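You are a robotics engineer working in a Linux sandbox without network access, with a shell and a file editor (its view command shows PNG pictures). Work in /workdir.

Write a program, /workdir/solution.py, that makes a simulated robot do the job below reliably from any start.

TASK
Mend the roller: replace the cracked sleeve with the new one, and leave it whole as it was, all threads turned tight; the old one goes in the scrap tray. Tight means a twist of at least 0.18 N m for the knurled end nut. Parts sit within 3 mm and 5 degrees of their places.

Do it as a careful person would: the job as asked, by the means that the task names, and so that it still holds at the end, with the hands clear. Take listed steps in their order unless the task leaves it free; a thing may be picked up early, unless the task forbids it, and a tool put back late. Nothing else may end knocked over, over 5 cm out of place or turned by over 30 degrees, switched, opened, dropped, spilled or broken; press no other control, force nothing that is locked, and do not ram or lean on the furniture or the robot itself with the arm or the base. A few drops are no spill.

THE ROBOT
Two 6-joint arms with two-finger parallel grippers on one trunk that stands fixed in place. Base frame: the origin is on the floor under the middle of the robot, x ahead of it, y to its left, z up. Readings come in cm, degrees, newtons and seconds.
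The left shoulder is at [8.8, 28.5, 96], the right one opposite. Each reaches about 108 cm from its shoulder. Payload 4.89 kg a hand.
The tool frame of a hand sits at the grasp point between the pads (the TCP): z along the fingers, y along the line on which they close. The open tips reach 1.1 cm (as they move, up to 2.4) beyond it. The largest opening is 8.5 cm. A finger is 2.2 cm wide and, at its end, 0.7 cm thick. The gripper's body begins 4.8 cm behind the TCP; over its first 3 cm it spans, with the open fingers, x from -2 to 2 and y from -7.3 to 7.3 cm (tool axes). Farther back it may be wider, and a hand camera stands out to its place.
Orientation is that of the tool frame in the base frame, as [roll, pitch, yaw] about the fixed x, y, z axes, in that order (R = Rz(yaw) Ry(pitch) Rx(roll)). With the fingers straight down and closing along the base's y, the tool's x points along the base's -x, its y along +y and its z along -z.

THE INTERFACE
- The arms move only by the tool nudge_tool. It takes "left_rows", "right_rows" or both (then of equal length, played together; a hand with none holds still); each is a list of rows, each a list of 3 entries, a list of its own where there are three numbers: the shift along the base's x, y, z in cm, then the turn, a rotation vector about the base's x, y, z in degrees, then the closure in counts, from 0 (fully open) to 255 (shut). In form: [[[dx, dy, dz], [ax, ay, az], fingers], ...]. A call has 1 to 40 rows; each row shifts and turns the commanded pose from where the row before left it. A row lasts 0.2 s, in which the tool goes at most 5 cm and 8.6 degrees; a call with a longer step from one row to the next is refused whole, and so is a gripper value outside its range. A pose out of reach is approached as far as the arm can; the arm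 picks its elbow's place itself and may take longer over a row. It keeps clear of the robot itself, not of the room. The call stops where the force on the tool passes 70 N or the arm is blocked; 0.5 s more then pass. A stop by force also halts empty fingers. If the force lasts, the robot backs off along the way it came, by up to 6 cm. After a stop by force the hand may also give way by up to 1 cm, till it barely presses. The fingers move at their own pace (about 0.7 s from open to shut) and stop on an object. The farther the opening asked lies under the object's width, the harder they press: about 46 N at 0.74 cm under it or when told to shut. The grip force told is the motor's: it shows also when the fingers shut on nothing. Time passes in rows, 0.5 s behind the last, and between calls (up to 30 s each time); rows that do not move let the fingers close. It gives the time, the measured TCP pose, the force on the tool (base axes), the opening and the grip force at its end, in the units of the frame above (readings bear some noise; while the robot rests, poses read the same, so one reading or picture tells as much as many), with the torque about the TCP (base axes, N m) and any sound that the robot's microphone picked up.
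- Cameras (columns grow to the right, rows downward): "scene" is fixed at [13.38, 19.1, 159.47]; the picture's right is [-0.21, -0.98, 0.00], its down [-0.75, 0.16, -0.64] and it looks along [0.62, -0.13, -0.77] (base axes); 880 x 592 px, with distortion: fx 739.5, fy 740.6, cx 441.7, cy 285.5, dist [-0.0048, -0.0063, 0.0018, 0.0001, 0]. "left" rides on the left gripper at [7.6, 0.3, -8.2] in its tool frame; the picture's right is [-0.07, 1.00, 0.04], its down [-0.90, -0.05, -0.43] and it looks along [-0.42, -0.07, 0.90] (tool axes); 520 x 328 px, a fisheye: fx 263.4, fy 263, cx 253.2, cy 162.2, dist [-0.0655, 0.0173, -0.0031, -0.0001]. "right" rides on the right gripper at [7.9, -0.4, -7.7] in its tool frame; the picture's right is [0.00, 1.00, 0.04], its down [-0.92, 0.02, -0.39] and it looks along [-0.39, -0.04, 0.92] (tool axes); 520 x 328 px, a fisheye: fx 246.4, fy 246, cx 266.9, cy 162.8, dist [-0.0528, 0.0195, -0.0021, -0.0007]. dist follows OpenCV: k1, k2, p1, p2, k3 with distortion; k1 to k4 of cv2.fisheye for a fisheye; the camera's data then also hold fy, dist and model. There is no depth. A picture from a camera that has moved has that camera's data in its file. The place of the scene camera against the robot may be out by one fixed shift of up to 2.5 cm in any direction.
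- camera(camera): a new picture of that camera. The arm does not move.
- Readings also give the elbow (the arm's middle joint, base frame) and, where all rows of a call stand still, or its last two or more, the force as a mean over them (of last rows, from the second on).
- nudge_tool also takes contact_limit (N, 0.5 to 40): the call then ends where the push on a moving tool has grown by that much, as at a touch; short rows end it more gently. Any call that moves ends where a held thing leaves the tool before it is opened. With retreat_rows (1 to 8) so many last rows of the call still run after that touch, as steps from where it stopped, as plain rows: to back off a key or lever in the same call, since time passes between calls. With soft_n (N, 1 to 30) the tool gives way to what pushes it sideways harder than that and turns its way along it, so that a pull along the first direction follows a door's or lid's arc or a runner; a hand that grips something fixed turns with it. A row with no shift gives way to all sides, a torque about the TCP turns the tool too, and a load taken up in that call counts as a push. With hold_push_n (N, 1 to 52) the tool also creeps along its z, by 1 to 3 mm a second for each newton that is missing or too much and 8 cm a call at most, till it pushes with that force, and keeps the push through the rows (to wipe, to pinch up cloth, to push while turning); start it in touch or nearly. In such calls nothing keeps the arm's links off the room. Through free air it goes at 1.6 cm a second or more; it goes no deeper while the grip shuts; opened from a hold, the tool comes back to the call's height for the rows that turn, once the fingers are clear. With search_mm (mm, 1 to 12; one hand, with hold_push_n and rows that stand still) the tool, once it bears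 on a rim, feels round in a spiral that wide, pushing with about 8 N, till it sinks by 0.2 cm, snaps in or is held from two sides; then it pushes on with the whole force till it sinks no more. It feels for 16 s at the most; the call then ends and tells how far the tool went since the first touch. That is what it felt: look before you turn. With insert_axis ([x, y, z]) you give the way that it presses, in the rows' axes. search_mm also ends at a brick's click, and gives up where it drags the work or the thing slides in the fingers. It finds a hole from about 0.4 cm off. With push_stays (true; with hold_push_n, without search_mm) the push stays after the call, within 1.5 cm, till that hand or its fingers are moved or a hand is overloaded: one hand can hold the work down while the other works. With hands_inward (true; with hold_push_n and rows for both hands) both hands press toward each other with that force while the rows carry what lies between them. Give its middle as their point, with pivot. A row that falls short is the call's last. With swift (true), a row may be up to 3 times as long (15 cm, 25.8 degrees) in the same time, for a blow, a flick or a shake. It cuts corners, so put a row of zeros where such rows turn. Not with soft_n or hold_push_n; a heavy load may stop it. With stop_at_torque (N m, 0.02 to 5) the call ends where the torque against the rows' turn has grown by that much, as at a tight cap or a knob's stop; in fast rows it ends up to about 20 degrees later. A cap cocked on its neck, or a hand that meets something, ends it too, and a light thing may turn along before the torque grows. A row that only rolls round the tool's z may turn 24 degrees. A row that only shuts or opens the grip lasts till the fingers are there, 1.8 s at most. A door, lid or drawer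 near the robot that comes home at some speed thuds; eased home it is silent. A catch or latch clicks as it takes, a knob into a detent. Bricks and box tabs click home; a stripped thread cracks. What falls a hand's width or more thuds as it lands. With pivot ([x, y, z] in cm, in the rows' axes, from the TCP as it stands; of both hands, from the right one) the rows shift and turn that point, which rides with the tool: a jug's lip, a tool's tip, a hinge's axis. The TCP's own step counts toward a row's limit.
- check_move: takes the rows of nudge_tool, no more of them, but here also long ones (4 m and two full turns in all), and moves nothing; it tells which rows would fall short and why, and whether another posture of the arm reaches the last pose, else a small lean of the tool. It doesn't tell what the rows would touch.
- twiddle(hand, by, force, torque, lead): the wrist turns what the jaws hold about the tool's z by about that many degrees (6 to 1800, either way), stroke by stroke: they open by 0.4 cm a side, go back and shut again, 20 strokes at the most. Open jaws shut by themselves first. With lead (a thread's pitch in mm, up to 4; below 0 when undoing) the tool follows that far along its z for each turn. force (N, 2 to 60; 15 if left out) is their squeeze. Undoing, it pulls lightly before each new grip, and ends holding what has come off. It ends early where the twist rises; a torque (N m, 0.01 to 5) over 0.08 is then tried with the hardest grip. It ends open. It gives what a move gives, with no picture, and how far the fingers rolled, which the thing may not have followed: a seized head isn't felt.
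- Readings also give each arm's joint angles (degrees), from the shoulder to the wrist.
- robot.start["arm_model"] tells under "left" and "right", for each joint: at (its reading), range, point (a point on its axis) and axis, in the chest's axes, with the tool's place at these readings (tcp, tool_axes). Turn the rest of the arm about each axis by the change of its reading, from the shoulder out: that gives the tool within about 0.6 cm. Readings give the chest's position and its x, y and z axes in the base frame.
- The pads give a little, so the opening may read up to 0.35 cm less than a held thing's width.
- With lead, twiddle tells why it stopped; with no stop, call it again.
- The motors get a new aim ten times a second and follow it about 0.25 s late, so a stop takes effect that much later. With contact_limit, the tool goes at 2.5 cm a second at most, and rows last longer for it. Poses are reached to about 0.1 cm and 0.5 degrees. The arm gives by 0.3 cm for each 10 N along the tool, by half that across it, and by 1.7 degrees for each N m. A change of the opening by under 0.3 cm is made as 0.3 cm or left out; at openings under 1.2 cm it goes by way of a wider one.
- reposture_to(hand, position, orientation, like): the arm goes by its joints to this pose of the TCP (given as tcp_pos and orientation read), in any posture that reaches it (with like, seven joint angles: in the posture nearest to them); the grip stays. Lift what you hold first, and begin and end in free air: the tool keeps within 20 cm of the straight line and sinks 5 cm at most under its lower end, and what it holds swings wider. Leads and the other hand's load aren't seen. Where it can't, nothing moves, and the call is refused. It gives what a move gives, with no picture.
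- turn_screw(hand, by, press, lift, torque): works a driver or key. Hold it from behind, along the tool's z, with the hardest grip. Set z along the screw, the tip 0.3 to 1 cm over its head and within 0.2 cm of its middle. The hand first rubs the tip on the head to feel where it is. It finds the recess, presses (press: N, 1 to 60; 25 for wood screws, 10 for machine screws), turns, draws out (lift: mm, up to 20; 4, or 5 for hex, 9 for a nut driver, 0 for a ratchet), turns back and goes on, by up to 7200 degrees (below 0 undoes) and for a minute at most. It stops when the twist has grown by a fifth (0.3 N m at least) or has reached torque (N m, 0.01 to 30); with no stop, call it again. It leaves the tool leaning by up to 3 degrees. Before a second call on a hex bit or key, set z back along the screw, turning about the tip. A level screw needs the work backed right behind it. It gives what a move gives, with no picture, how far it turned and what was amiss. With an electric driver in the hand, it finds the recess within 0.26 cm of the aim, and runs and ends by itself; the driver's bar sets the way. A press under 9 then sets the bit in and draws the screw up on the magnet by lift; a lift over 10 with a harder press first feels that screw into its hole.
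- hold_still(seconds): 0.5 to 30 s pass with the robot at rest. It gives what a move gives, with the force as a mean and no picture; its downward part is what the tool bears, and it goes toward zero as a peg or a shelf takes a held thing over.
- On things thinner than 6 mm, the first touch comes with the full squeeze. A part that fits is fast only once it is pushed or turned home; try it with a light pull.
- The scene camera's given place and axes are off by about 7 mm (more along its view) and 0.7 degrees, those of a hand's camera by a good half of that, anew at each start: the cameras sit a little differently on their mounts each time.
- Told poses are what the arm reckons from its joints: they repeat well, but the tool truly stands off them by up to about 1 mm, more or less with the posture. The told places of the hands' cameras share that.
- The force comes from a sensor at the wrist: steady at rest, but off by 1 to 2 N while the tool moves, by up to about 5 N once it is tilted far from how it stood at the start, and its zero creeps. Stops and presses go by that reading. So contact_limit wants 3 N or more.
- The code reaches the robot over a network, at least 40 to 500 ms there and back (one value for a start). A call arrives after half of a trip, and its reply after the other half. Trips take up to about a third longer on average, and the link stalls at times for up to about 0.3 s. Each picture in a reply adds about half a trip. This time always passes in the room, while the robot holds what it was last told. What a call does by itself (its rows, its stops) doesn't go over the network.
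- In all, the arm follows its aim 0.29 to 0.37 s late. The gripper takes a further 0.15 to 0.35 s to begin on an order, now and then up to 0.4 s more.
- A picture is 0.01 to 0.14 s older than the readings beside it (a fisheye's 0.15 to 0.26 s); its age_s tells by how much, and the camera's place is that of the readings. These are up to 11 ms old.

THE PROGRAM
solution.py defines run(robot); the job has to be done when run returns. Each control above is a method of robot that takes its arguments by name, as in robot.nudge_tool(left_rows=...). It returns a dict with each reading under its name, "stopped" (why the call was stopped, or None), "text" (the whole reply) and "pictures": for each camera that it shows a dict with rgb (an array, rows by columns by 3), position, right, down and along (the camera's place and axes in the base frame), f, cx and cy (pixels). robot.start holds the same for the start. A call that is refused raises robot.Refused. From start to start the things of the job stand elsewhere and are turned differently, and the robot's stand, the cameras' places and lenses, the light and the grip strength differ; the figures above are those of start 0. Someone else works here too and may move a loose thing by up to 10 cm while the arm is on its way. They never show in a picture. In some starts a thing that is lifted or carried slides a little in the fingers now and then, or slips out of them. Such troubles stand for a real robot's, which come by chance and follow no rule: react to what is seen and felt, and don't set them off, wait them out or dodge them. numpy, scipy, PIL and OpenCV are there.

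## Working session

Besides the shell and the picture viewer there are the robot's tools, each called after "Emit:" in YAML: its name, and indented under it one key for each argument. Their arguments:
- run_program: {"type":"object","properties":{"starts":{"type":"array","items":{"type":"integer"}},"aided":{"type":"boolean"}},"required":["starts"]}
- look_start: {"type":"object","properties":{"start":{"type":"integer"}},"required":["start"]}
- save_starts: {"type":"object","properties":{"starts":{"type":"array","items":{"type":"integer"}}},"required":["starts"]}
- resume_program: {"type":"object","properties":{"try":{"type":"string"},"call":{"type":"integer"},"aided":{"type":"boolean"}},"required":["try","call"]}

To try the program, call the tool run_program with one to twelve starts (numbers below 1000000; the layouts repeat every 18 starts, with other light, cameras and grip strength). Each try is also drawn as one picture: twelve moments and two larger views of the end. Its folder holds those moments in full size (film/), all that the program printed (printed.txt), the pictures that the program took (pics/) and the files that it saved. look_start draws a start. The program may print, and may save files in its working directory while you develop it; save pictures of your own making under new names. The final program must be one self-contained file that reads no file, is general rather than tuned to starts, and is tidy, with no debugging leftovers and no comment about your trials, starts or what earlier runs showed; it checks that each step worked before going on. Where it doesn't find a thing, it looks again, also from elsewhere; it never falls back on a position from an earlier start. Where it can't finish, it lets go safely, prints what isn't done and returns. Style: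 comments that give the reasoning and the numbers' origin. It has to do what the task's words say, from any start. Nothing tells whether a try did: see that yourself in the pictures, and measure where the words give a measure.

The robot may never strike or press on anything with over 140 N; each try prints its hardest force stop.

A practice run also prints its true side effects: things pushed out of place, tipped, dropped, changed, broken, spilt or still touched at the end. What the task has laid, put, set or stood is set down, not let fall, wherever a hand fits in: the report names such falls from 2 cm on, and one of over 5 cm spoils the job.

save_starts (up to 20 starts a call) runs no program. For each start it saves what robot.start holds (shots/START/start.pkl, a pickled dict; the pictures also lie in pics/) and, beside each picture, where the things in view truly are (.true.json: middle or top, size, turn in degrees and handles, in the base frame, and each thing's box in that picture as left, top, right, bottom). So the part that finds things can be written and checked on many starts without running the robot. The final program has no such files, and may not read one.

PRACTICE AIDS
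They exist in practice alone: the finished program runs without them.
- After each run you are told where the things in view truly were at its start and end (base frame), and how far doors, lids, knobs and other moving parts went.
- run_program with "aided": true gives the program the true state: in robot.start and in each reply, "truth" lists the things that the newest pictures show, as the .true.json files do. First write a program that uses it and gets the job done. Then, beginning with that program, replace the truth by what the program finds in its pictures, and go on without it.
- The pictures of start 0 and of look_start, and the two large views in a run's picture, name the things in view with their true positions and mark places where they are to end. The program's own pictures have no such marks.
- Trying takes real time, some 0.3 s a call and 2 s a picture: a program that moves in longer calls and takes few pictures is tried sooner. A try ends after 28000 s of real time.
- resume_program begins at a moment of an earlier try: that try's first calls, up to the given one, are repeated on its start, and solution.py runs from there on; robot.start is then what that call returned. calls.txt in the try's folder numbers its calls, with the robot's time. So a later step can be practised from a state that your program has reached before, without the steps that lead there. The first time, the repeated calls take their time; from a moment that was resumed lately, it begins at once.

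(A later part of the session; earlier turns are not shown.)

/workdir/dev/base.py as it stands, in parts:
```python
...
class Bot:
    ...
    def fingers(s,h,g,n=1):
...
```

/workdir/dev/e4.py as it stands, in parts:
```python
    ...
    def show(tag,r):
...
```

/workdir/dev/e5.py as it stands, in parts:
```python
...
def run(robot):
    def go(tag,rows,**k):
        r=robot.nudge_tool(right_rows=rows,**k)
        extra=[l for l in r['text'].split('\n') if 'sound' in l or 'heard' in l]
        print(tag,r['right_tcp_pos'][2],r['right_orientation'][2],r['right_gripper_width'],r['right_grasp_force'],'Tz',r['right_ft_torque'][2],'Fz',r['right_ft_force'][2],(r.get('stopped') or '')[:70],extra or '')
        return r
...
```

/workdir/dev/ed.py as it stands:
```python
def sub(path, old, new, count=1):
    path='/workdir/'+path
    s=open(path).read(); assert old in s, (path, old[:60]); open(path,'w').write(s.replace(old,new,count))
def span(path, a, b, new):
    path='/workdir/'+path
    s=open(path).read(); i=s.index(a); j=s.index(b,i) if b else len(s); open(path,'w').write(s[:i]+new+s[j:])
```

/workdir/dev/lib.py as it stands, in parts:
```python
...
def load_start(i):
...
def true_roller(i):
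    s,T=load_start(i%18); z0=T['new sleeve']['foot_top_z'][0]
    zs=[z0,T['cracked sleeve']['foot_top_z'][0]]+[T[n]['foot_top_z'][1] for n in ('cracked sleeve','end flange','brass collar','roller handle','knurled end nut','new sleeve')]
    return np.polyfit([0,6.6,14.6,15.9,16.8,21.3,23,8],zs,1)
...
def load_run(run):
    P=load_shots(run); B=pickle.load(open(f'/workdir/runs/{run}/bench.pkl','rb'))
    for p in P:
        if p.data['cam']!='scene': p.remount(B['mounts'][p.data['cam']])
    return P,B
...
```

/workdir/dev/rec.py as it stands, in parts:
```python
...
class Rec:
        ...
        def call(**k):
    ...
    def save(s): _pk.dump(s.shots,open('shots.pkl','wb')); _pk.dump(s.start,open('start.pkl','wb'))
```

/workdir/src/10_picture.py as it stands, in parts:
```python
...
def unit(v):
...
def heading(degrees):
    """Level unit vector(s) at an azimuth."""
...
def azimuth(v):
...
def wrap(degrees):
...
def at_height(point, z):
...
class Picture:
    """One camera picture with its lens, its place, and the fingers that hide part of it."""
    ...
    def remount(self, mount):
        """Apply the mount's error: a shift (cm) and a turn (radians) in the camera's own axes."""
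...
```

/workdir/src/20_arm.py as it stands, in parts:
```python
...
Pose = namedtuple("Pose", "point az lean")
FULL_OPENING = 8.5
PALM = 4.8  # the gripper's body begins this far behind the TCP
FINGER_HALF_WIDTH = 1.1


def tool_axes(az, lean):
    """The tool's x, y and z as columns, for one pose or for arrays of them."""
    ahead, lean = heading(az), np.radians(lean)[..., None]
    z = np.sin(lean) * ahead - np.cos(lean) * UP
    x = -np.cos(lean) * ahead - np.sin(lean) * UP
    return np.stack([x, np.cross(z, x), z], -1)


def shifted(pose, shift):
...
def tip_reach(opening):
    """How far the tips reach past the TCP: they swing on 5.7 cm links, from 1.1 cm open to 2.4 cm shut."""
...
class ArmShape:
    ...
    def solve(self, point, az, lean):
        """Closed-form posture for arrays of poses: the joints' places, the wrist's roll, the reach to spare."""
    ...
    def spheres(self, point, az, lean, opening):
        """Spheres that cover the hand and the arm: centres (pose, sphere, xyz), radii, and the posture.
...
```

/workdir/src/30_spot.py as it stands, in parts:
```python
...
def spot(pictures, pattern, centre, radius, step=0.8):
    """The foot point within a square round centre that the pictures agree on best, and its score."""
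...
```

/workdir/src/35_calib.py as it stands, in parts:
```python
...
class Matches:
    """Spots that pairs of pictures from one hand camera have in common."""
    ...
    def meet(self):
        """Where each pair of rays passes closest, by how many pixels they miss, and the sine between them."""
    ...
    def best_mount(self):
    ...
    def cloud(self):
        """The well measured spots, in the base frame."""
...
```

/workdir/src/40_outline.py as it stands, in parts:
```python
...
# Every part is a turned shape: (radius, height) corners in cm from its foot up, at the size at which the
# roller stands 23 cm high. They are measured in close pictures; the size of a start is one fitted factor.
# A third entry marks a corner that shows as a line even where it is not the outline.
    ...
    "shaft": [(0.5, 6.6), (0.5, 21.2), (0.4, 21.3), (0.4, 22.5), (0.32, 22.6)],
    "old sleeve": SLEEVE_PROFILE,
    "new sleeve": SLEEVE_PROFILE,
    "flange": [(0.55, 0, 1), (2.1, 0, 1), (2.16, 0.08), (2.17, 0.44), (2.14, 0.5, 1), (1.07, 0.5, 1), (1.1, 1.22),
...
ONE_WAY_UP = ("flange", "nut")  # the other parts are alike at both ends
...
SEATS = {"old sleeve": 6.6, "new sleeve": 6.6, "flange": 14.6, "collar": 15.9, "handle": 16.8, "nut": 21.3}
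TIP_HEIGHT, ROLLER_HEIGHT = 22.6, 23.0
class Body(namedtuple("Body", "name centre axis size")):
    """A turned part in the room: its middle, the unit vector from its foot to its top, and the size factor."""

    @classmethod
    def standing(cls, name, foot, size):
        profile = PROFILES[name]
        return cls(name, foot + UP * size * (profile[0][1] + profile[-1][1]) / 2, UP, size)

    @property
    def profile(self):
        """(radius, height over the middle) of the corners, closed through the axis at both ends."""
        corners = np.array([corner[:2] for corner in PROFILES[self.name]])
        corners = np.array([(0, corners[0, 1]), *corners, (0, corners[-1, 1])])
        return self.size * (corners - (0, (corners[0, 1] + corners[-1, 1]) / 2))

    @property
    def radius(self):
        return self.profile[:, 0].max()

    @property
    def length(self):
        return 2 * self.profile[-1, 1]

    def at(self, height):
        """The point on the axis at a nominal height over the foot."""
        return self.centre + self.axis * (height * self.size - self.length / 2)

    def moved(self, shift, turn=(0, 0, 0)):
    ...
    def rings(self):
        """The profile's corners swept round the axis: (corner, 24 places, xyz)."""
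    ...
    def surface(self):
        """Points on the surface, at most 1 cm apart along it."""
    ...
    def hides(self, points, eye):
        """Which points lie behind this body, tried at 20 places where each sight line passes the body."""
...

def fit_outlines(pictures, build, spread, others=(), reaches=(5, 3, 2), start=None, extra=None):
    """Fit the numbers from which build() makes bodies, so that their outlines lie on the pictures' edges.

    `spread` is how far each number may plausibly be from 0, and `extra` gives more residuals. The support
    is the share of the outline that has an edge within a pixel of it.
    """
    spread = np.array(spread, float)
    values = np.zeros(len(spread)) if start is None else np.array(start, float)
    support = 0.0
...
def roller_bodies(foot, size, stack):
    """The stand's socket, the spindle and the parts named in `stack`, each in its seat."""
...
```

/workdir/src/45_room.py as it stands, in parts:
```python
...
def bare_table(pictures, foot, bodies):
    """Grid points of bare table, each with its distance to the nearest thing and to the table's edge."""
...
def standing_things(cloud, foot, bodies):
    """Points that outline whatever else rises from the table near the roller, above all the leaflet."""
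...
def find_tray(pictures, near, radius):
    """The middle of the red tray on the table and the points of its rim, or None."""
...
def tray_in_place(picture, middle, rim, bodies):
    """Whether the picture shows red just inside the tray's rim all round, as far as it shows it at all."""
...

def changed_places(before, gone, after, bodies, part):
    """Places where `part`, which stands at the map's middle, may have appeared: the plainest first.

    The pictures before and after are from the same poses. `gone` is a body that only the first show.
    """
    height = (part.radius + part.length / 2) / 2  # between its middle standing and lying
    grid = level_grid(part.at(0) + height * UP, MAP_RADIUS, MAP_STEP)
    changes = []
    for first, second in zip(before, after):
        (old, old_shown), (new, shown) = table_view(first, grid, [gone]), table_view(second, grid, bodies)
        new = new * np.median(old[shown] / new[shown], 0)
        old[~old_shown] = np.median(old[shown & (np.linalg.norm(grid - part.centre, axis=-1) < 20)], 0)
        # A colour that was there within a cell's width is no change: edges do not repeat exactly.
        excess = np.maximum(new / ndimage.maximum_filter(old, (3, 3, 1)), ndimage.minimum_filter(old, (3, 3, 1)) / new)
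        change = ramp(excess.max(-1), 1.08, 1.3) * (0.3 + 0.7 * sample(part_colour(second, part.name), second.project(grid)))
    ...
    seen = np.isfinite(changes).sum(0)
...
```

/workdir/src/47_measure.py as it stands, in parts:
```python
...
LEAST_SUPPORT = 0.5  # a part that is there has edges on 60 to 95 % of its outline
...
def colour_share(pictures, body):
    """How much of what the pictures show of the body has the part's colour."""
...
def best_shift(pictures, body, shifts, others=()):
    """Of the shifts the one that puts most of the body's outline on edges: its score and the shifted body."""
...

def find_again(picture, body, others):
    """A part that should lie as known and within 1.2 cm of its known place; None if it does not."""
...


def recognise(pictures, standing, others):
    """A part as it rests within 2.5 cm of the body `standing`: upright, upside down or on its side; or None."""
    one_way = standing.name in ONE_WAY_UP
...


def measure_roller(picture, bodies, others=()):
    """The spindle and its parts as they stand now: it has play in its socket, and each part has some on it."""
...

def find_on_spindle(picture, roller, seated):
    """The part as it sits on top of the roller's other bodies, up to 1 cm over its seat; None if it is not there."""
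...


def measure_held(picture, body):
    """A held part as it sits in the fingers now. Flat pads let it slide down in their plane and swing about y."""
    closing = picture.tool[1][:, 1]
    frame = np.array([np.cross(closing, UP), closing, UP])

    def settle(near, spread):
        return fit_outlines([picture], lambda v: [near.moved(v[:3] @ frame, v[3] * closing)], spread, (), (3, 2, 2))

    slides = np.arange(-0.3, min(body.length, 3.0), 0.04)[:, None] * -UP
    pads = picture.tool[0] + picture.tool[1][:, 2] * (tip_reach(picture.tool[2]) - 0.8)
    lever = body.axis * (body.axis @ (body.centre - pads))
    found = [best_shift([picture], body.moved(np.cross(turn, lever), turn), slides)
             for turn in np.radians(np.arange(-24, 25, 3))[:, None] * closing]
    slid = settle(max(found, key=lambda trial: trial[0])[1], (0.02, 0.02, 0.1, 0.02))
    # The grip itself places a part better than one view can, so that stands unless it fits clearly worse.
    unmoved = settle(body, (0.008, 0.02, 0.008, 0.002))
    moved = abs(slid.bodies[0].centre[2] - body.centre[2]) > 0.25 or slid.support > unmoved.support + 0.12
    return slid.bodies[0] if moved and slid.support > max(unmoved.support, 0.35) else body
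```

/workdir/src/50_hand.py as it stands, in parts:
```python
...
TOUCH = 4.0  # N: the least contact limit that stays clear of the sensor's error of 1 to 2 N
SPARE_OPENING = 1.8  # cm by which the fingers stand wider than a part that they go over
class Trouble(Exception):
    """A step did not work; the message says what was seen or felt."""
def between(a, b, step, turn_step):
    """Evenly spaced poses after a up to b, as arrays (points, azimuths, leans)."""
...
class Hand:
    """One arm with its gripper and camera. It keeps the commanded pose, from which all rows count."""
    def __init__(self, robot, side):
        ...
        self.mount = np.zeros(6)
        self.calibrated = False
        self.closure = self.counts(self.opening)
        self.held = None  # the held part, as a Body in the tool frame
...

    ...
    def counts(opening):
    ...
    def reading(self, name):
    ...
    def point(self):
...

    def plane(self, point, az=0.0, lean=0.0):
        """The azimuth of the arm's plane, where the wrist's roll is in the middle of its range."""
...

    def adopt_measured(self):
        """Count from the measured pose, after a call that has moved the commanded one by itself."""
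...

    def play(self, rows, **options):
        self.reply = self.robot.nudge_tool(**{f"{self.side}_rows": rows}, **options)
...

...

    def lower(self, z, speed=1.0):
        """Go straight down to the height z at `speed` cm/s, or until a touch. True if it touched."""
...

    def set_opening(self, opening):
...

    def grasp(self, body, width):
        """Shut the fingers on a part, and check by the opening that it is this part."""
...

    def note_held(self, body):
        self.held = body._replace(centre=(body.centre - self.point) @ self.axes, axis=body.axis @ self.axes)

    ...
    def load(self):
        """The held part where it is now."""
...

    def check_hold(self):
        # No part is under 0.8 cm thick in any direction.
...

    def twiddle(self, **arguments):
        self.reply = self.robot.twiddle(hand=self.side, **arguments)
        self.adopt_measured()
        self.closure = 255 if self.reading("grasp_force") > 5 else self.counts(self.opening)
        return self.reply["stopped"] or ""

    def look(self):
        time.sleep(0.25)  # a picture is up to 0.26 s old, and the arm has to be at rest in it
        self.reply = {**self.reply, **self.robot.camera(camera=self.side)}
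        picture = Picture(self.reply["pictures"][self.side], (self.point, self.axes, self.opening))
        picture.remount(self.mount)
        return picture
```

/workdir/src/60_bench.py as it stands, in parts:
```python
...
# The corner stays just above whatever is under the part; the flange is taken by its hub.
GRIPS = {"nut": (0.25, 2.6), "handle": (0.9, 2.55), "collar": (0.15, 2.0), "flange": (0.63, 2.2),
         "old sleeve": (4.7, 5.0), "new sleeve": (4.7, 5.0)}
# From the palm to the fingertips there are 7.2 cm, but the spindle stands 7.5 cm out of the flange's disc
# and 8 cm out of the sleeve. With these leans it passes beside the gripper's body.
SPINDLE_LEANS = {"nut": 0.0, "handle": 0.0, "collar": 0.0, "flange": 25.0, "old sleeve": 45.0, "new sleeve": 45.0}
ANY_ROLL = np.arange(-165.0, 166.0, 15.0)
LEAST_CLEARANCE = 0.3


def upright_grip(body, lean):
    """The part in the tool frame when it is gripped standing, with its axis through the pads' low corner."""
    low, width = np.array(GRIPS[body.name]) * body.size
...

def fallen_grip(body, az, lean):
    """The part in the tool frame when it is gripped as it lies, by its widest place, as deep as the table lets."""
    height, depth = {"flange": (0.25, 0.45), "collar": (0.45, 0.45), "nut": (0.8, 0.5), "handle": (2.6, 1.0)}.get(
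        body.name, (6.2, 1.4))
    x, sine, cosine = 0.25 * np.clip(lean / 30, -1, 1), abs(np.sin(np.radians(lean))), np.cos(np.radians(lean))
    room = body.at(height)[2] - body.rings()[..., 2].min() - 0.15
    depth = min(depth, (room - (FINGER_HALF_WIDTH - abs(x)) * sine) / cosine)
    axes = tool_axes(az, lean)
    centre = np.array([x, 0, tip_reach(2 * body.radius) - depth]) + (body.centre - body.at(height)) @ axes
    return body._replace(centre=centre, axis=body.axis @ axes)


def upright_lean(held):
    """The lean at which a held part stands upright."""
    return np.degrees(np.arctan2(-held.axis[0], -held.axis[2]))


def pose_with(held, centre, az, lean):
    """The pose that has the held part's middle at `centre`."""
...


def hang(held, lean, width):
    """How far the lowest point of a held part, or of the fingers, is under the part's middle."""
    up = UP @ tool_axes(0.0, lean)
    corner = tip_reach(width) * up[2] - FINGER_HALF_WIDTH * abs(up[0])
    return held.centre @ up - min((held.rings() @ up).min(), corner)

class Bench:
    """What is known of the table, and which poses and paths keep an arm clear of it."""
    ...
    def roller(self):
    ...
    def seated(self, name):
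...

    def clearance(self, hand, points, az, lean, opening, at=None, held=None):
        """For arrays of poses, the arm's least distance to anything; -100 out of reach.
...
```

```bash
cd /workdir/dev; python3 - <<'E'
from ed import *
p='src/47_measure.py'
span(p,'def measure_held',None,'''def measure_held(picture, body):
    """A held part as it sits in the fingers now. Flat pads let it slide down in their plane and swing about y."""
    tcp, axes, opening = picture.tool
    closing = axes[:, 1]
    frame = np.array([np.cross(closing, UP), closing, UP])
    lever = body.axis * (body.axis @ (body.centre - tcp - axes[:, 2] * (tip_reach(opening) - 0.8)))
    slides = np.arange(-0.3, min(body.length, 3.0), 0.04)[:, None] * -UP

    def best(swings, swing_spread):
        found = [best_shift([picture], body.moved(np.cross(turn, lever), turn), slides)
                 for turn in np.radians(swings)[:, None] * closing]
        _, near = max(found, key=lambda trial: trial[0])
        return fit_outlines([picture], lambda v: [near.moved(v[:3] @ frame, v[3] * closing)],
                            (0.02, 0.02, 0.1, swing_spread), (), (3, 2, 2))

    straight, swung = best([0], 1e-4), best(range(-24, 25, 3), 0.02)
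    if swung.support > max(straight.support + 0.2, LEAST_SUPPORT):
        return swung.bodies[0]
    # One view tells the height to 0.2 cm; within that, the grip itself has placed the part better.
    slid = abs(straight.bodies[0].centre[2] - body.centre[2]) > 0.2 and straight.support > 0.35
    return straight.bodies[0] if slid else body
''')
p='src/50_hand.py'
span(p,'    def play(self','    def lower','''    def call(self, control, **arguments):
        try:
            self.reply = {**self.reply, **control(**arguments)}
        except self.robot.Refused as refusal:
            raise Trouble(f"the robot refused a call: {refusal}") from refusal
        return self.reply["stopped"] or ""

    def play(self, rows, **options):
        return self.call(self.robot.nudge_tool, **{f"{self.side}_rows": rows}, **options)

    def move(self, *targets, step=4.0, turn_step=8.0, **options):
        """Go through the poses in straight legs, by so many cm and degrees a row. Returns why it stopped early."""
        legs = [between(a, b, step, turn_step) for a, b in zip((self.pose, *targets), targets)]
        path = [Pose(*row) for leg in legs for row in zip(*leg)]
        for first in range(0, len(path), 40):
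            poses = [self.pose, *path[first:first + 40]]
            axes = [self.commanded_axes, *(tool_axes(p.az, p.lean) for p in poses[1:])]
            rows = [[(b.point - a.point).tolist(),
                     Rotation.from_matrix(after @ before.T).as_rotvec(degrees=True).tolist(), self.closure]
                    for a, b, before, after in zip(poses, poses[1:], axes, axes[1:])]
            stopped = self.play(rows, **options)
            self.pose, self.commanded_axes = poses[-1], axes[-1]
            if "row's line" in stopped and len(targets) == 1 and poses[0][1:] == poses[-1][1:]:
                line = unit(poses[-1].point - poses[0].point)
                self.pose = shifted(poses[0], line * (line @ (self.point - poses[0].point)))
            elif stopped or np.linalg.norm(self.point - self.pose.point) > 0.6:
                self.adopt_measured()
            if self.held and ("left the tool" in stopped or not self.gripping):
                name, self.held = self.held.name, None
                raise Trouble(f"the {name} left the fingers")
            if stopped:
                return stopped
        return ""

    def rise(self, z):
        """Go straight up to the height z, or as near it as the arm reaches."""
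        heights = np.linspace(self.pose.point[2], max(z, self.pose.point[2]), 20)
        poses = [self.pose._replace(point=at_height(self.pose.point, height)) for height in heights]
        self.move([poses[0], *(pose for pose in poses if self.shape.solve(*pose)["spare"] > 0)][-1], step=1.5)

''')
span(p,'    def grasp(self','    def note_held','''    def grasp(self, body, width, firm=False):
        """Close the fingers on a part, and check by the opening that it is this part.

        Only turning needs the firm grip. Else they aim just under the part's width, so that a part
        that slips is not shot out by fingers that snap shut.
        """
        self.set_opening(0 if firm else 0.93 * width - 0.42)
        # The pads give by up to 0.35 cm, and the parts are out of round by 5 %.
        if not self.gripping or not 0.94 * width - 0.4 < self.opening < width + 0.3:
            raise Trouble(f"the fingers close to {self.opening:.1f} cm where the {body.name} is {width:.1f} cm wide")
        self.note_held(body.moved(self.axes[:, 1] * (self.axes[:, 1] @ (self.point - body.centre))))

    def let_go(self, spare=SPARE_OPENING):
        self.set_opening(self.opening + spare)

''')
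span(p,'    def check_hold',None,'''    def twiddle(self, **arguments):
        stopped = self.call(self.robot.twiddle, hand=self.side, **arguments)
        self.adopt_measured()
        self.closure = 255 if self.gripping else self.counts(self.opening)
        return stopped

    def look(self):
        time.sleep(0.25)  # a picture is up to 0.26 s old, and the arm has to be at rest in it
        self.call(self.robot.camera, camera=self.side)
        picture = Picture(self.reply["pictures"][self.side], (self.point, self.axes, self.opening))
        picture.remount(self.mount)
        return picture
''')
sub(p,'''    def plane(self''','''    @property
    def gripping(self):
        # The motor's force also shows when the fingers are shut on nothing; no part is under 0.8 cm thick.
        return self.reading("grasp_force") > 2 and self.opening > 0.4

    def plane(self''')
sub(p,'''        self.calibrated = False
''','''        self.calibrated = False
''')
p='src/60_bench.py'
span(p,'GRIPS = {','# From the palm','''GRIPS = {"nut": (0.2, 2.6), "handle": (0.6, 2.55), "collar": (0.15, 2.0), "flange": (0.63, 2.2),
         "old sleeve": (4.7, 5.0), "new sleeve": (4.7, 5.0)}
''')
sub(p,'LEAST_CLEARANCE = 0.3\n','''LEAST_CLEARANCE = 0.3

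# A way to take a part: with which hand, the part in its tool frame, its pose, and the width between the pads.
Grip = namedtuple("Grip", "hand held pose width")
''')
span(p,'def fallen_grip','def upright_lean','''def fallen_grip(body, az, lean):
    """The part in the tool frame when it is gripped as it lies, as deep as the table lets, and its width there."""
    axes = tool_axes(az, lean)
    if body.name not in ONE_WAY_UP and body.axis @ axes[:, 2] > 0:
        body = body._replace(axis=-body.axis)
    # Where along its axis the part is taken (its widest place), and how far the tips should reach past that.
    height, depth = {"flange": (0.25, 0.45), "collar": (0.45, 0.45), "nut": (0.8, 0.6), "handle": (2.25, 1.0)}.get(
        body.name, (6.0, 1.4))
    by_ends = abs(body.axis @ axes[:, 1]) > 0.7
    spot_on_axis, width = (body.centre, body.length) if by_ends else (body.at(height), 2 * body.radius)
    x, sine, cosine = 0.25 * np.clip(lean / 30, -1, 1), abs(np.sin(np.radians(lean))), np.cos(np.radians(lean))
    room = spot_on_axis[2] - body.lowest - 0.15
    depth = min(depth, (room - (FINGER_HALF_WIDTH - abs(x)) * sine) / cosine)
    centre = np.array([x, 0, tip_reach(width) - depth]) + (body.centre - spot_on_axis) @ axes
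    return body._replace(centre=centre, axis=body.axis @ axes), width


''')
sub(p,'''def pose_with''','''def righting_lean(held, lean):
    """The lean at which to put down a part that was taken at `lean`, so that it ends upright or nearer to that."""
    turn = wrap(upright_lean(held) - lean)
    if abs(turn) < 135:
        return lean + turn
    # Near the table the hand has some 110 degrees of lean. That lays an upside-down nut on its side,
    # and takes the flange far enough past its edge to settle on its disc.
    return lean - np.copysign(110 if held.name == "flange" else 90, lean)


def pose_with''')
span(p,'    def clearance(self',None,'''    def bodies(self, but=None):
        return [*self.roller, *(body for body in self.loose.values() if body.name != but)]

    def depth_in_tray(self, body):
        """How far the part's middle is inside the tray's rim; below 0 outside."""
        return cv2.pointPolygonTest(self.tray_rim[:, :2].astype(np.float32), tuple(map(float, body.centre[:2])), True)

    def clearance(self, hand, points, az, lean, opening, at=None, held=None):
        """For arrays of poses, the least distance of the arm and its load to anything; -100 out of reach.

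        `at` names what the fingers work on and so may be near: "roller" or a loose part.
        """
        centres, radii, posture = hand.shape.spheres(points, az, lean, opening)
        over_plate = np.linalg.norm((centres - self.foot)[..., :2], axis=-1) < 7
        over_table = (centres[..., 2] - self.foot[2] - PLATE_HEIGHT * over_plate - radii)[:, 4:].min(1)
        if held:
            heights = np.linspace(-0.35, 0.35, 3)[:, None] * held.length
            local = np.einsum("nij,kj->nki", posture["axes"], held.centre + heights * held.axis)
            centres = np.concatenate([centres, points[:, None] + local], 1)
            radii = np.r_[radii, [held.radius + 0.3] * 3]
        things = np.concatenate([self.fixed, self.tray_rim, *(b.surface() for b in self.loose.values() if b.name != at)])
        gaps = cKDTree(np.concatenate([b.surface() for b in self.roller])).query(centres, distance_upper_bound=10)[0]
        if at == "roller":
            gaps[:, :9] = np.inf
        if len(things):
            gaps = np.minimum(gaps, cKDTree(things).query(centres, distance_upper_bound=10)[0])
        reached = (posture["spare"] > 0) & (abs(posture["roll"]) < 171)  # the last joint ends at 175 degrees
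        return np.where(reached, np.minimum((gaps - radii).min(1), over_table + 0.2).clip(max=4.0), -100.0)

    def best_pose(self, hand, held, centres, lean, rise, at, azimuths=None, costs=0.0, next_lean=None, placing=False):
        """The clearest pose that has the part `held` at one of `centres`, free for `rise` cm above; or None.

        With next_lean, the hand must also fit there with that lean, to take the part again.
        """
        centres = np.atleast_2d(centres)
        planes = np.array([hand.plane(centre) for centre in centres])[:, None]
        rolls = ANY_ROLL + 0 * planes if azimuths is None else wrap(np.array(azimuths) - planes)
        az = (planes + rolls).ravel()
        points = np.repeat(centres, rolls.shape[1], 0) - tool_axes(az, lean + 0 * az) @ held.centre
        trials = [(up, lean) for up in np.linspace(0, rise, 2 + int(rise / 6))]
        if next_lean is not None:
            trials += [(1, next_lean), (6, next_lean)]
        opening = min(np.ptp(held.rings()[..., 1]) + SPARE_OPENING, FULL_OPENING)
        gaps = np.min([self.clearance(hand, points + up * UP, az, angle + 0 * az, opening, at, held if placing else None)
                       for up, angle in trials], 0)
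        posture = hand.shape.solve(points, az, lean + 0 * az)
        score = (np.minimum(gaps, 2.5) + np.minimum(posture["spare"], 4) / 4 - abs(posture["roll"]) / 120
                 - np.repeat(costs + np.zeros(len(centres)), rolls.shape[1]))
        best = np.argmax(np.where(gaps >= LEAST_CLEARANCE, score, -np.inf))
        if gaps[best] < LEAST_CLEARANCE:
            return None
        return Pose(points[best], posture["plane"][best] + wrap(az[best] - posture["plane"][best]), lean)

    def spindle_pose(self, hand, held):
        """A pose with the held part in its seat, from which it can go straight up and off; or None."""
        seat = self.seated(held.name)
        return self.best_pose(hand, held, seat.centre, upright_lean(held), self.tip_z + 3.5 - seat.lowest, "roller")

    def tray_pose(self, hand, held, lean):
        """A pose with the held part on the tray's floor, at its middle if that is free and in reach; or None."""
        offsets = np.array([np.zeros(3), *heading(np.arange(0, 360, 60.0)), *2 * heading(np.arange(0, 360, 45.0))])
        centres = self.tray + offsets + UP * (TRAY_FLOOR + hang(held, lean))
        return self.best_pose(hand, held, centres, lean, 7, held.name, None, np.linalg.norm(offsets, axis=1), placing=True)

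    def grips(self, hand, body, lean, by_ends=False):
        """The clear ways to take a loose part with this lean: across its axis, or by its two ends."""
        if body.axis[2] > 0.99:
            options = [(upright_grip(body, lean), GRIPS[body.name][1] * body.size, None)]
        elif body.axis[2] < -0.99:
            options = [(*fallen_grip(body, 0.0, lean), None)]
        else:
            options = [(*fallen_grip(body, az, lean), [az]) for az in azimuth(body.axis) + 90 * by_ends + np.array([0, 180])]
        poses = [self.best_pose(hand, held, body.centre, lean, 5, body.name, azimuths) for held, _, azimuths in options]
        return [Grip(hand, held, pose, width) for (held, width, _), pose in zip(options, poses) if pose]

    def parking_spots(self, hand, name):
        """Free places on the table where this hand can take a part from above, with their costs."""
        points, to_things, to_edge = self.table
        distance = np.linalg.norm(points - self.foot, axis=1)
        others = np.concatenate([self.tray_rim, *(b.surface() for b in self.loose.values() if b.name != name)])
        free = (to_things > 3.5) & (to_edge > 6) & (distance < 32) & (cKDTree(others[:, :2]).query(points[:, :2])[0] > 6)
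        # Near the roller, but far from the edge: a part that falls bounces and rolls.
        points, costs = points[free], (0.06 * distance - 0.08 * np.minimum(to_edge, 22))[free]
        planes = hand.shape.solve(points, 0 * costs, 0 * costs)["plane"]
        fits = np.min([self.clearance(hand, points + 2.5 * UP + shift, planes, 0 * costs, 5.0, name)
                       for shift in (0, 2 * heading(planes), 12 * UP)], 0) > 1.5
        order = np.flatnonzero(fits)[np.argsort(costs[fits])]
        order = np.r_[order[:60:4], order[60::16]]
        return points[order], costs[order]

    def view_poses(self, hand, body):
        """Up to three clear poses from which the camera sees a place closely, as far apart as can be."""
        az, lean, away = (grid.ravel() for grid in np.meshgrid(hand.plane(body.centre) + ANY_ROLL, (15.0, 0, 35, -25, -50), (0, 5)))
        axes = tool_axes(az, lean)
        eyes = body.centre - (15 + body.length / 2 + away)[:, None] * (axes @ unit(CAMERA_AIM))
        points = eyes - axes @ CAMERA_PLACE
        points[:, 2] = np.maximum(points[:, 2], body.highest + 4.5)
        eyes = points + axes @ CAMERA_PLACE
        usable = self.clearance(hand, points, az, lean, FULL_OPENING) > 1.5
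        for k in np.flatnonzero(usable):
            usable[k] = not any(other.hides(body.centre[None], eyes[k])[0] for other in self.roller)
        planes = hand.shape.solve(points, az, lean)["plane"]
        apart, poses = np.full(len(az), 16.0), []
        for _ in range(min(3, usable.sum())):
            k = np.argmax(np.where(usable, apart - abs(lean - 15) / 8 - away / 2 - abs(az - planes) / 200, -np.inf))
            poses.append(Pose(points[k], planes[k] + wrap(az[k] - planes[k]), lean[k]))
            apart = np.minimum(apart, np.linalg.norm(eyes - eyes[k], axis=1))
        return sorted(poses, key=lambda pose: pose.az)

    def route(self, hand, goal):
        """Poses that lead to the goal: straight if that is clear, else over the lowest level that is."""
        start = hand.pose

        def gaps(*poses):
            legs = [between(a, b, 1.0, 5.0) for a, b in zip((poses[0], *poses), poses)]
            return self.clearance(hand, *(np.concatenate(c) for c in zip(*legs)), opening, None, hand.held)

        def raised(pose, z):
            """The pose as near under the height z as it can go straight up."""
            clear = gaps(pose, pose._replace(point=at_height(pose.point, max(z, pose.point[2]))))
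            steps = np.argmax(np.r_[clear < min(clear[0] - 0.2, 1.5), True]) - 1
            return shifted(pose, UP * max(z - pose.point[2], 0) * steps / (len(clear) - 1))

        def routes():
            yield [goal]
            top = max(start.point[2], goal.point[2])
            for z in [top, *(z for z in self.foot[2] + np.array([11, 16, 24, 30, 35, 41]) if z > top)]:
                a, b = raised(start, z), raised(goal, z)
                yield [a, b, goal]
                # Half way the hand may point straight down and be nearer the shoulder, where it turns freely.
                middle = at_height((a.point + b.point) / 2, z)
                inward = unit((hand.shape.base - middle) * (1, 1, 0))
                yield from ([a, Pose(middle + pull * inward, (a.az + b.az) / 2, 0.0), b, goal] for pull in (0, 12, 24))
            # Failing these, detours are drawn at random: up from each end, aside, and upright in between.
            chance = np.random.default_rng(0)
            for _ in range(150):
                a, b = (raised(pose, pose.point[2] + chance.uniform(0, 30)) for pose in (start, goal))
                z = self.foot[2] + chance.uniform(12, 42)
                c, d = (pose._replace(point=at_height(pose.point + inward * chance.uniform(0, 20) + chance.normal(0, 5, 3), z),
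                                      lean=pose.lean * chance.integers(2)) for pose in (a, b))
                yield [a, c, d, b, goal]

        opening = max(hand.opening, FULL_OPENING * (1 - hand.closure / 255))
        wanted = max(min(1.5, gaps(start)[0] - 0.2, gaps(goal)[0] - 0.2), -1.5)
        best, best_gap = None, min(wanted, LEAST_CLEARANCE)
        for poses in routes():
            gap = gaps(start, *poses).min()
            if gap >= wanted:
                return poses
            if gap > best_gap:
                best, best_gap = poses, gap
        if best is None:
            raise Trouble(f"the {hand.side} arm has no clear path to {goal.point.round(1)}")
        return best
''')
sub(p,'''def hang(held, lean, width):''','''def hang(held, lean):''')
sub(p,'corner = tip_reach(width) * up[2]','corner = tip_reach(np.ptp(held.rings()[..., 1])) * up[2]')
sub('src/20_arm.py','''PALM = 4.8  # the gripper's body begins this far behind the TCP
FINGER_HALF_WIDTH = 1.1
''','''FINGER_HALF_WIDTH = 1.1
# About where a hand camera sits in the tool frame, and a sight line of it that passes clear of the fingers.
CAMERA_PLACE, CAMERA_AIM = np.array([7.7, 0, -8.0]), np.array([-0.3, 0, 0.95])
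''')
sub('src/40_outline.py','''    def at(self, height):''','''    @property
    def lowest(self):
        return self.rings()[..., 2].min()

    @property
    def highest(self):
        return self.rings()[..., 2].max()

    def at(self, height):''')
E
cat > /workdir/src/70_job.py <<'E'


# --------------------------------------------------------------------------- looking round

TABLE_GUESS = 73.0  # a table's usual height, only to aim the first looks; the true one is then measured


class Lookout:
    """Moves the hands through free air, and keeps the bench's map true to what the cameras show."""

    def __init__(self, robot):
        self.robot = robot
        self.hands = [Hand(robot, "right"), Hand(robot, "left")]  # the first does all that it can reach
        self.bench = None
        self.overview_poses, self.first_overview, self.first_sleeve = [], [], None

    @staticmethod
    def rest_pose(hand):
        """In front of its own shoulder, 20 cm over the tallest thing on the table."""
        return Pose(hand.shape.base + (32, 0, 24), 0.0, 0.0)

    def travel(self, hand, goal):
        """Go to a pose through free air, after the other hand has made way."""
        for other in self.hands:
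            if other is not hand and np.linalg.norm(other.point - self.rest_pose(other).point) > 1:
                other.move(*self.bench.route(other, self.rest_pose(other)))
        poses = [hand.pose]
        for pose in self.bench.route(hand, goal):
            if np.linalg.norm(pose.point - poses[-1].point) > 0.01 or not np.allclose(pose[1:], poses[-1][1:]):
                poses.append(pose)
        stopped = hand.move(*poses[1:], step=2.5 if hand.held else 4.0)
        if stopped or np.linalg.norm(hand.point - goal.point) > 0.6:
            raise Trouble(f"the {hand.side} hand did not get to {goal.point.round(1)}: {stopped or 'it fell short'}")

    def look_from(self, hand, poses):
        pictures = []
        for pose in poses:
            self.travel(hand, pose)
            pictures.append(hand.look())
        return pictures

    def scene_picture(self):
        return Picture(self.robot.camera(camera="scene")["pictures"]["scene"])

    def find_roller(self):
        """The roller's rough foot: from the scene camera, confirmed or else searched for by a hand's."""
        for hand in self.hands:
            hand.move(self.rest_pose(hand))
        ahead = np.array([68, 0, TABLE_GUESS])
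        guess, _ = spot([Picture(self.robot.start["pictures"]["scene"])], ROLLER_PATTERN, ahead, 45)
        again, _ = spot([self.scene_picture()], ROLLER_PATTERN, ahead, 45)
        for place in (guess, again, *(ahead + (0, y, 0) for y in (0, -25, 25))):
            self.choose_hand(place)
            hand, other = self.hands
            if np.linalg.norm(other.point - self.rest_pose(other).point) > 1:
                other.move(self.rest_pose(other))
            hand.move(self.survey_pose(hand, place, 4, 35, 0, 0))
            foot, score = spot([hand.look()], ROLLER_PATTERN, place, 18, 0.4)
            if score > 0.2:
                return foot
        raise Trouble("the roller is not found")

    def choose_hand(self, foot):
        """The right arm comes from the table's open side, so it leads unless it barely reaches over the roller."""
        right, left = sorted(self.hands, key=lambda hand: hand.side == "left")
        self.hands = [right, left] if right.shape.solve(foot + 33 * UP, 0.0, 0.0)["spare"] >= 4 else [left, right]

    @staticmethod
    def survey_pose(hand, foot, back, height, roll, lean):
        plane = hand.plane(foot)
        pose = Pose(foot + height * UP - back * heading(plane + roll), plane + roll, float(lean))
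        while hand.shape.solve(*pose)["spare"] < 1 and np.linalg.norm((pose.point - foot)[:2]) < 30:
            pose = shifted(pose, -heading(plane))
        return pose

    def survey_poses(self, hand):
        """Views of the roller from all sides, over the height of anything near it; the last five show the table."""
        views = [(6, 29, 60, 30), (6, 29, 0, 35), (6, 29, -60, 30), *((0, 28.5, roll, 0) for roll in (-120, 0, 120)),
                 *((0, 34, roll, 0) for roll in (144, 72, 0, -72, -144))]
        return [self.survey_pose(hand, self.bench.foot, *view) for view in views]

    def calibrate(self, hand, pictures, top_z=None):
        """Fit the camera's mount together with the roller's foot and size; top_z is the nut's top, if known."""
        bench, matches = self.bench, Matches(pictures)
        mount = matches.best_mount()

        def build(v):
            matches.remount(mount + v[4:])
            return roller_bodies(bench.foot + v[:3], bench.size + v[3], bench.stack)

        def extra(v):
            # A touch is good to 0.03 cm; split in many small residuals it outweighs the edges' common bias.
            touched = 0 if top_z is None else bench.foot[2] + v[2] + ROLLER_HEIGHT * (bench.size + v[3]) - top_z
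            return np.r_[matches.meet()[1], np.full(4000, 2.0 * touched)]

        fit = fit_outlines(pictures, build, [1, 1, 1, 0.05, *MOUNT_SPREAD], extra=extra,
                           reaches=(12, 10, 8, 5, 3, 2) if top_z is None else (5, 4, 3, 2))
        if fit.support < 0.6:
            raise Trouble("the roller's outline is not recognised in the hand camera")
        hand.mount, hand.calibrated = mount + fit.values[4:], True
        return bench.foot + fit.values[:3], bench.size + fit.values[3], matches.cloud()

    def make_ready(self, hand):
        """Calibrate the second hand's camera on the roller, the first time that it is needed."""
        if not hand.calibrated:
            poses = self.survey_poses(hand)[:6]
            gaps = self.bench.clearance(hand, *map(np.array, zip(*poses)), FULL_OPENING)
            pictures = self.look_from(hand, [pose for pose, gap in zip(poses, gaps) if gap > 1])
            self.calibrate(hand, pictures, self.bench.foot[2] + ROLLER_HEIGHT * self.bench.size)

    def survey(self):
        """Measure the roller, and map the new sleeve, the tray, the leaflet and the free table."""
        self.bench = bench = Bench(self.find_roller(), 1.0)
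        hand, pictures = self.hands[0], []
        poses = self.survey_poses(hand)
        for pose in poses:
            hand.move(pose)
            pictures.append(hand.look())
        self.overview_poses, self.first_overview = poses[-5:], pictures[-5:]
        bench.foot, bench.size, _ = self.calibrate(hand, pictures)
        # Pictures alone leave the camera's offset along the tool open by 2 mm, so the nut's top is touched.
        top = bench.foot + UP * (ROLLER_HEIGHT * bench.size + tip_reach(0))
        hand.closure = 255
        hand.move(hand.pose._replace(point=top + 1.2 * UP), step=1.5)
        touched = hand.lower(top[2] - 0.8, 0.6)
        top_z = hand.point[2] - tip_reach(0)
        hand.rise(top[2] + 3)
        if not touched:
            raise Trouble("the fingertips do not feel the nut where the pictures show it")
        bench.foot, bench.size, cloud = self.calibrate(hand, pictures, top_z)

        foot, score = spot(pictures, SLEEVE_PATTERN, bench.foot, 40)
        foot, score = spot(pictures, SLEEVE_PATTERN, foot, 1.5, 0.2)
        bench.loose["new sleeve"] = self.first_sleeve = Body.standing("new sleeve", foot, bench.size)
        bench.table = bare_table(pictures, bench.foot, bench.bodies())
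        bench.fixed = standing_things(cloud, bench.foot, bench.bodies())
        self.map_tray(pictures)

    def map_tray(self, pictures):
        bench, hand = self.bench, self.hands[0]
        tray = find_tray(pictures, bench.foot, 45)
        for side in (-1, 1):
            if tray is None:
                place = bench.foot + (-8, 20 * side, 0)
                poses = [self.survey_pose(hand, place, 0, 40, roll, 0) for roll in (-90, 0, 90)]
                tray = find_tray(self.look_from(hand, poses), place, 45)
        if tray is None:
            raise Trouble("the scrap tray is not found")
        bench.tray, bench.tray_rim = tray

    def examine(self, name, place):
        """Look closely at a place on the table from several sides; the part as it rests there, or None."""
        standing = Body.standing(name, at_height(place, self.bench.foot[2]), self.bench.size)
        for hand in self.hands:
            poses = self.bench.view_poses(hand, standing)
            if len(poses) > 1:
                self.make_ready(hand)
                hand.closure = 0
                return recognise(self.look_from(hand, poses), standing, self.bench.bodies(but=name))
        return None

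    def take_stock(self):
        """Look over the table, and find every part that is not where it was last seen."""
        bench, hand = self.bench, self.hands[0]
        hand.closure = 0
        pictures = self.look_from(hand, self.overview_poses)
        self.map_tray(pictures)

        def changes(name):
            part = Body.standing(name, bench.foot, bench.size)
            return changed_places(self.first_overview, self.first_sleeve, pictures, bench.bodies(but=name), part)

        for name, body in list(bench.loose.items()):
            if not any(np.linalg.norm((place - body.centre)[:2]) < 2.5 for place in changes(name)):
                del bench.loose[name]
        for name in SEATS:
            if name not in bench.stack and name not in bench.loose:
                found = (self.examine(name, place) for place in changes(name)[:4])
                body = next((body for body in found if body), None)
                if body is None:
                    raise Trouble(f"the {name} is not found on the table")
                bench.loose[name] = body


# --------------------------------------------------------------------------- the job

PITCH = 0.125  # cm a turn: the spindle's end is 8 mm thick, an M8 thread
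STROKE = 330.0  # degrees of the wrist's 350
# 0.18 N m are asked. A nut breaks loose at about 0.7 of the twist that did it up, and the sensor errs by 0.03.
TIGHT, TIGHT_ENOUGH = 0.4, 0.28
ATTEMPTS = 6


class Job(Lookout):
    """The steps of the repair. Each can be tried again from wherever trouble has left its part."""

    # ---- at the spindle

    def reach_for(self, name, hand):
        """Bring the open fingers round the top part of the stack; returns that part as it is seen."""
        bench = self.bench
        held = upright_grip(bench.seated(name), SPINDLE_LEANS[name])
        pose = bench.spindle_pose(hand, held)
        if pose is None:
            raise Trouble(f"the {hand.side} hand has no room to take the {name} on the spindle")
        self.make_ready(hand)
        hand.closure = hand.counts(GRIPS[name][1] * bench.size + SPARE_OPENING + 1)
        self.travel(hand, pose._replace(point=at_height(pose.point, bench.tip_z + 5)))
        body = find_on_spindle(hand.look(), bench.roller[:-1], bench.seated(name))
        if body is None:
            raise Trouble(f"the {name} is not seen on the spindle")
        if abs(body.centre[2] - bench.seated(name).centre[2]) < 0.3:
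            body = body._replace(centre=at_height(body.centre, bench.seated(name).centre[2]))
        pose = pose_with(held, body.centre, pose.az, pose.lean)
        hand.move(shifted(pose, 1.5 * UP), step=1.5)
        self.descend(hand, pose, name)
        return body

    @staticmethod
    def descend(hand, pose, name):
        """The last of the way down to a grip. A touch near its end is the tips on what lies under the part."""
        if hand.lower(pose.point[2], 1.8):
            if hand.point[2] > pose.point[2] + 0.55:
                raise Trouble(f"the hand met something on its way down to the {name}")
            hand.move(shifted(hand.pose, 0.12 * UP))

    def take_off(self, name, hand):
        """Grip the top part of the stack and draw it straight up until it is 2.5 cm over the tip."""
        bench = self.bench
        body = self.reach_for(name, hand)
        if name == "nut":
            body = self.undo_nut(hand, body)
        hand.grasp(body, GRIPS[name][1] * bench.size)
        bench.stack.remove(name)
        self.lift_clear(hand)

    def lift_clear(self, hand):
        """Draw the held part up off the spindle, and see that it has come along."""
        for _ in range(3):
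            rise = self.bench.tip_z + 2.5 - hand.load.lowest
            if rise < 0.5:
                return
            if hand.move(shifted(hand.pose, rise * UP), step=0.5, contact_limit=12):
                name = hand.held.name
                hand.let_go()
                raise Trouble(f"the {name} sticks on the spindle")
            hand.note_held(measure_held(hand.look(), hand.load))

    @staticmethod
    def stroke(hand, degrees, **options):
        """Turn the gripped nut about its own axis, following its thread; positive undoes it."""
        centre, (_, az, lean) = hand.pose.point + hand.commanded_axes @ hand.held.centre, hand.pose
        turns = np.linspace(0, degrees, int(abs(degrees) // 23) + 2)[1:]
        poses = [pose_with(hand.held, centre + UP * PITCH * turn / 360, az + turn, lean) for turn in turns]
        return hand.move(*poses, turn_step=24, swift=True, **options)

    @staticmethod
    def regrip_nut(hand, body, roll):
        """Swing the open fingers round the nut to this roll of the wrist, and grip it hard."""
        pose = pose_with(upright_grip(body, 0.0), body.centre, hand.plane(body.centre) + roll, 0.0)
        hand.move(pose, turn_step=23, swift=True)
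        hand.grasp(body, GRIPS["nut"][1] * body.size, firm=True)

    def undo_nut(self, hand, body):
        """Unscrew the nut; returns it as it then sits between the fingers."""
        # The thread is about six turns long. Full swings of the wrist run it off in a third of twiddle's time.
        off_z = self.bench.seated("nut").centre[2] + 6 * PITCH
        while body.centre[2] < off_z:
            self.regrip_nut(hand, body, -STROKE / 2)
            stopped = self.stroke(hand, STROKE)
            hand.let_go(1.0)
            if stopped:
                raise Trouble(f"the nut does not turn: {stopped}")
            body = body.moved(UP * PITCH * STROKE / 360)
        for _ in range(4):
            before = hand.point
            stopped = hand.twiddle(by=-720, force=30, lead=-10 * PITCH)
            body = body.moved(hand.point - before)
            if "come off" in stopped:
                return body
        raise Trouble("the nut does not come off its thread")

    def do_up_nut(self, hand, body):
        """Screw the nut down, and tighten it in small steps while the wrist's sensor reads the twist at rest."""
        seat_z, twist = self.bench.seated("nut").centre[2], 0.0
        for _ in range(14):
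            self.regrip_nut(hand, body, STROKE / 2)
            zero, first_az = hand.reading("ft_torque")[2], hand.pose.az
            # From 0.1 N m on, the twist grows by about 0.1 N m in 8 degrees; so much of the swing is kept back.
            self.stroke(hand, 50 - STROKE, stop_at_torque=0.1)
            for _ in range(6):
                self.stroke(hand, -8)
                twist = hand.reading("ft_torque")[2] - np.clip(zero, -0.03, 0.03)
                if not 0.06 < twist < TIGHT:
                    break
            hand.let_go(1.0)
            if twist > TIGHT_ENOUGH:
                return twist
            sunk = min(PITCH * (first_az - hand.pose.az) / 360, body.centre[2] - seat_z)
            body = body.moved(-sunk * UP)
        raise Trouble(f"the nut does not get tight: the twist stays at {twist:.2f} N m")

    def put_on(self, hand):
        """Thread the held part onto the spindle, lower it until it rests, and let go; returns it as it rests."""
        bench, name = self.bench, hand.held.name
        seat, pose = bench.seated(name), bench.spindle_pose(hand, hand.held)
        if pose is None:
            raise Trouble(f"the {hand.side} hand has no room to put the {name} on")
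        self.travel(hand, shifted(pose, UP * (bench.tip_z + 3 - seat.lowest)))
        picture = hand.look()
        hand.note_held(measure_held(picture, hand.load))
        lean = upright_lean(hand.held)
        if abs(lean - SPINDLE_LEANS[name]) > 8:
            raise Trouble(f"the {name} has swung in the fingers")
        tip = measure_roller(picture, bench.roller, [hand.load])[1].at(TIP_HEIGHT - SEATS["old sleeve"])
        on_tip = pose_with(hand.held, tip + UP * seat.length / 2, pose.az, lean)
        # The bore takes the tip from 0.15 cm off. If it does not, rings of tries round the aim find it.
        # The nut rests on its thread 0.6 cm down; the others have to pass the thread's shoulder at 1.4 cm.
        depth = 0.3 if name == "nut" else 1.9
        for offset in [np.zeros(3), *0.18 * heading(np.arange(0, 360, 60.0)), *0.38 * heading(np.arange(0, 360, 36.0))]:
            hand.move(shifted(on_tip, offset + 0.5 * UP), step=0.5, contact_limit=2 * TOUCH)
            if hand.lower(on_tip.point[2] - 2.3):
                hand.note_held(measure_held(hand.look(), hand.load))
            if hand.load.lowest < tip[2] - depth:
                break
            on_tip = pose_with(hand.held, tip + UP * seat.length / 2, pose.az, lean)
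            hand.rise(on_tip.point[2] + 0.5)
        else:
            raise Trouble(f"the {name} does not go onto the spindle")
        if name != "nut":
            seat_z = pose_with(hand.held, seat.centre, pose.az, lean).point[2]
            if not hand.lower(seat_z + 0.6, 2.5):
                hand.lower(seat_z - 0.4)
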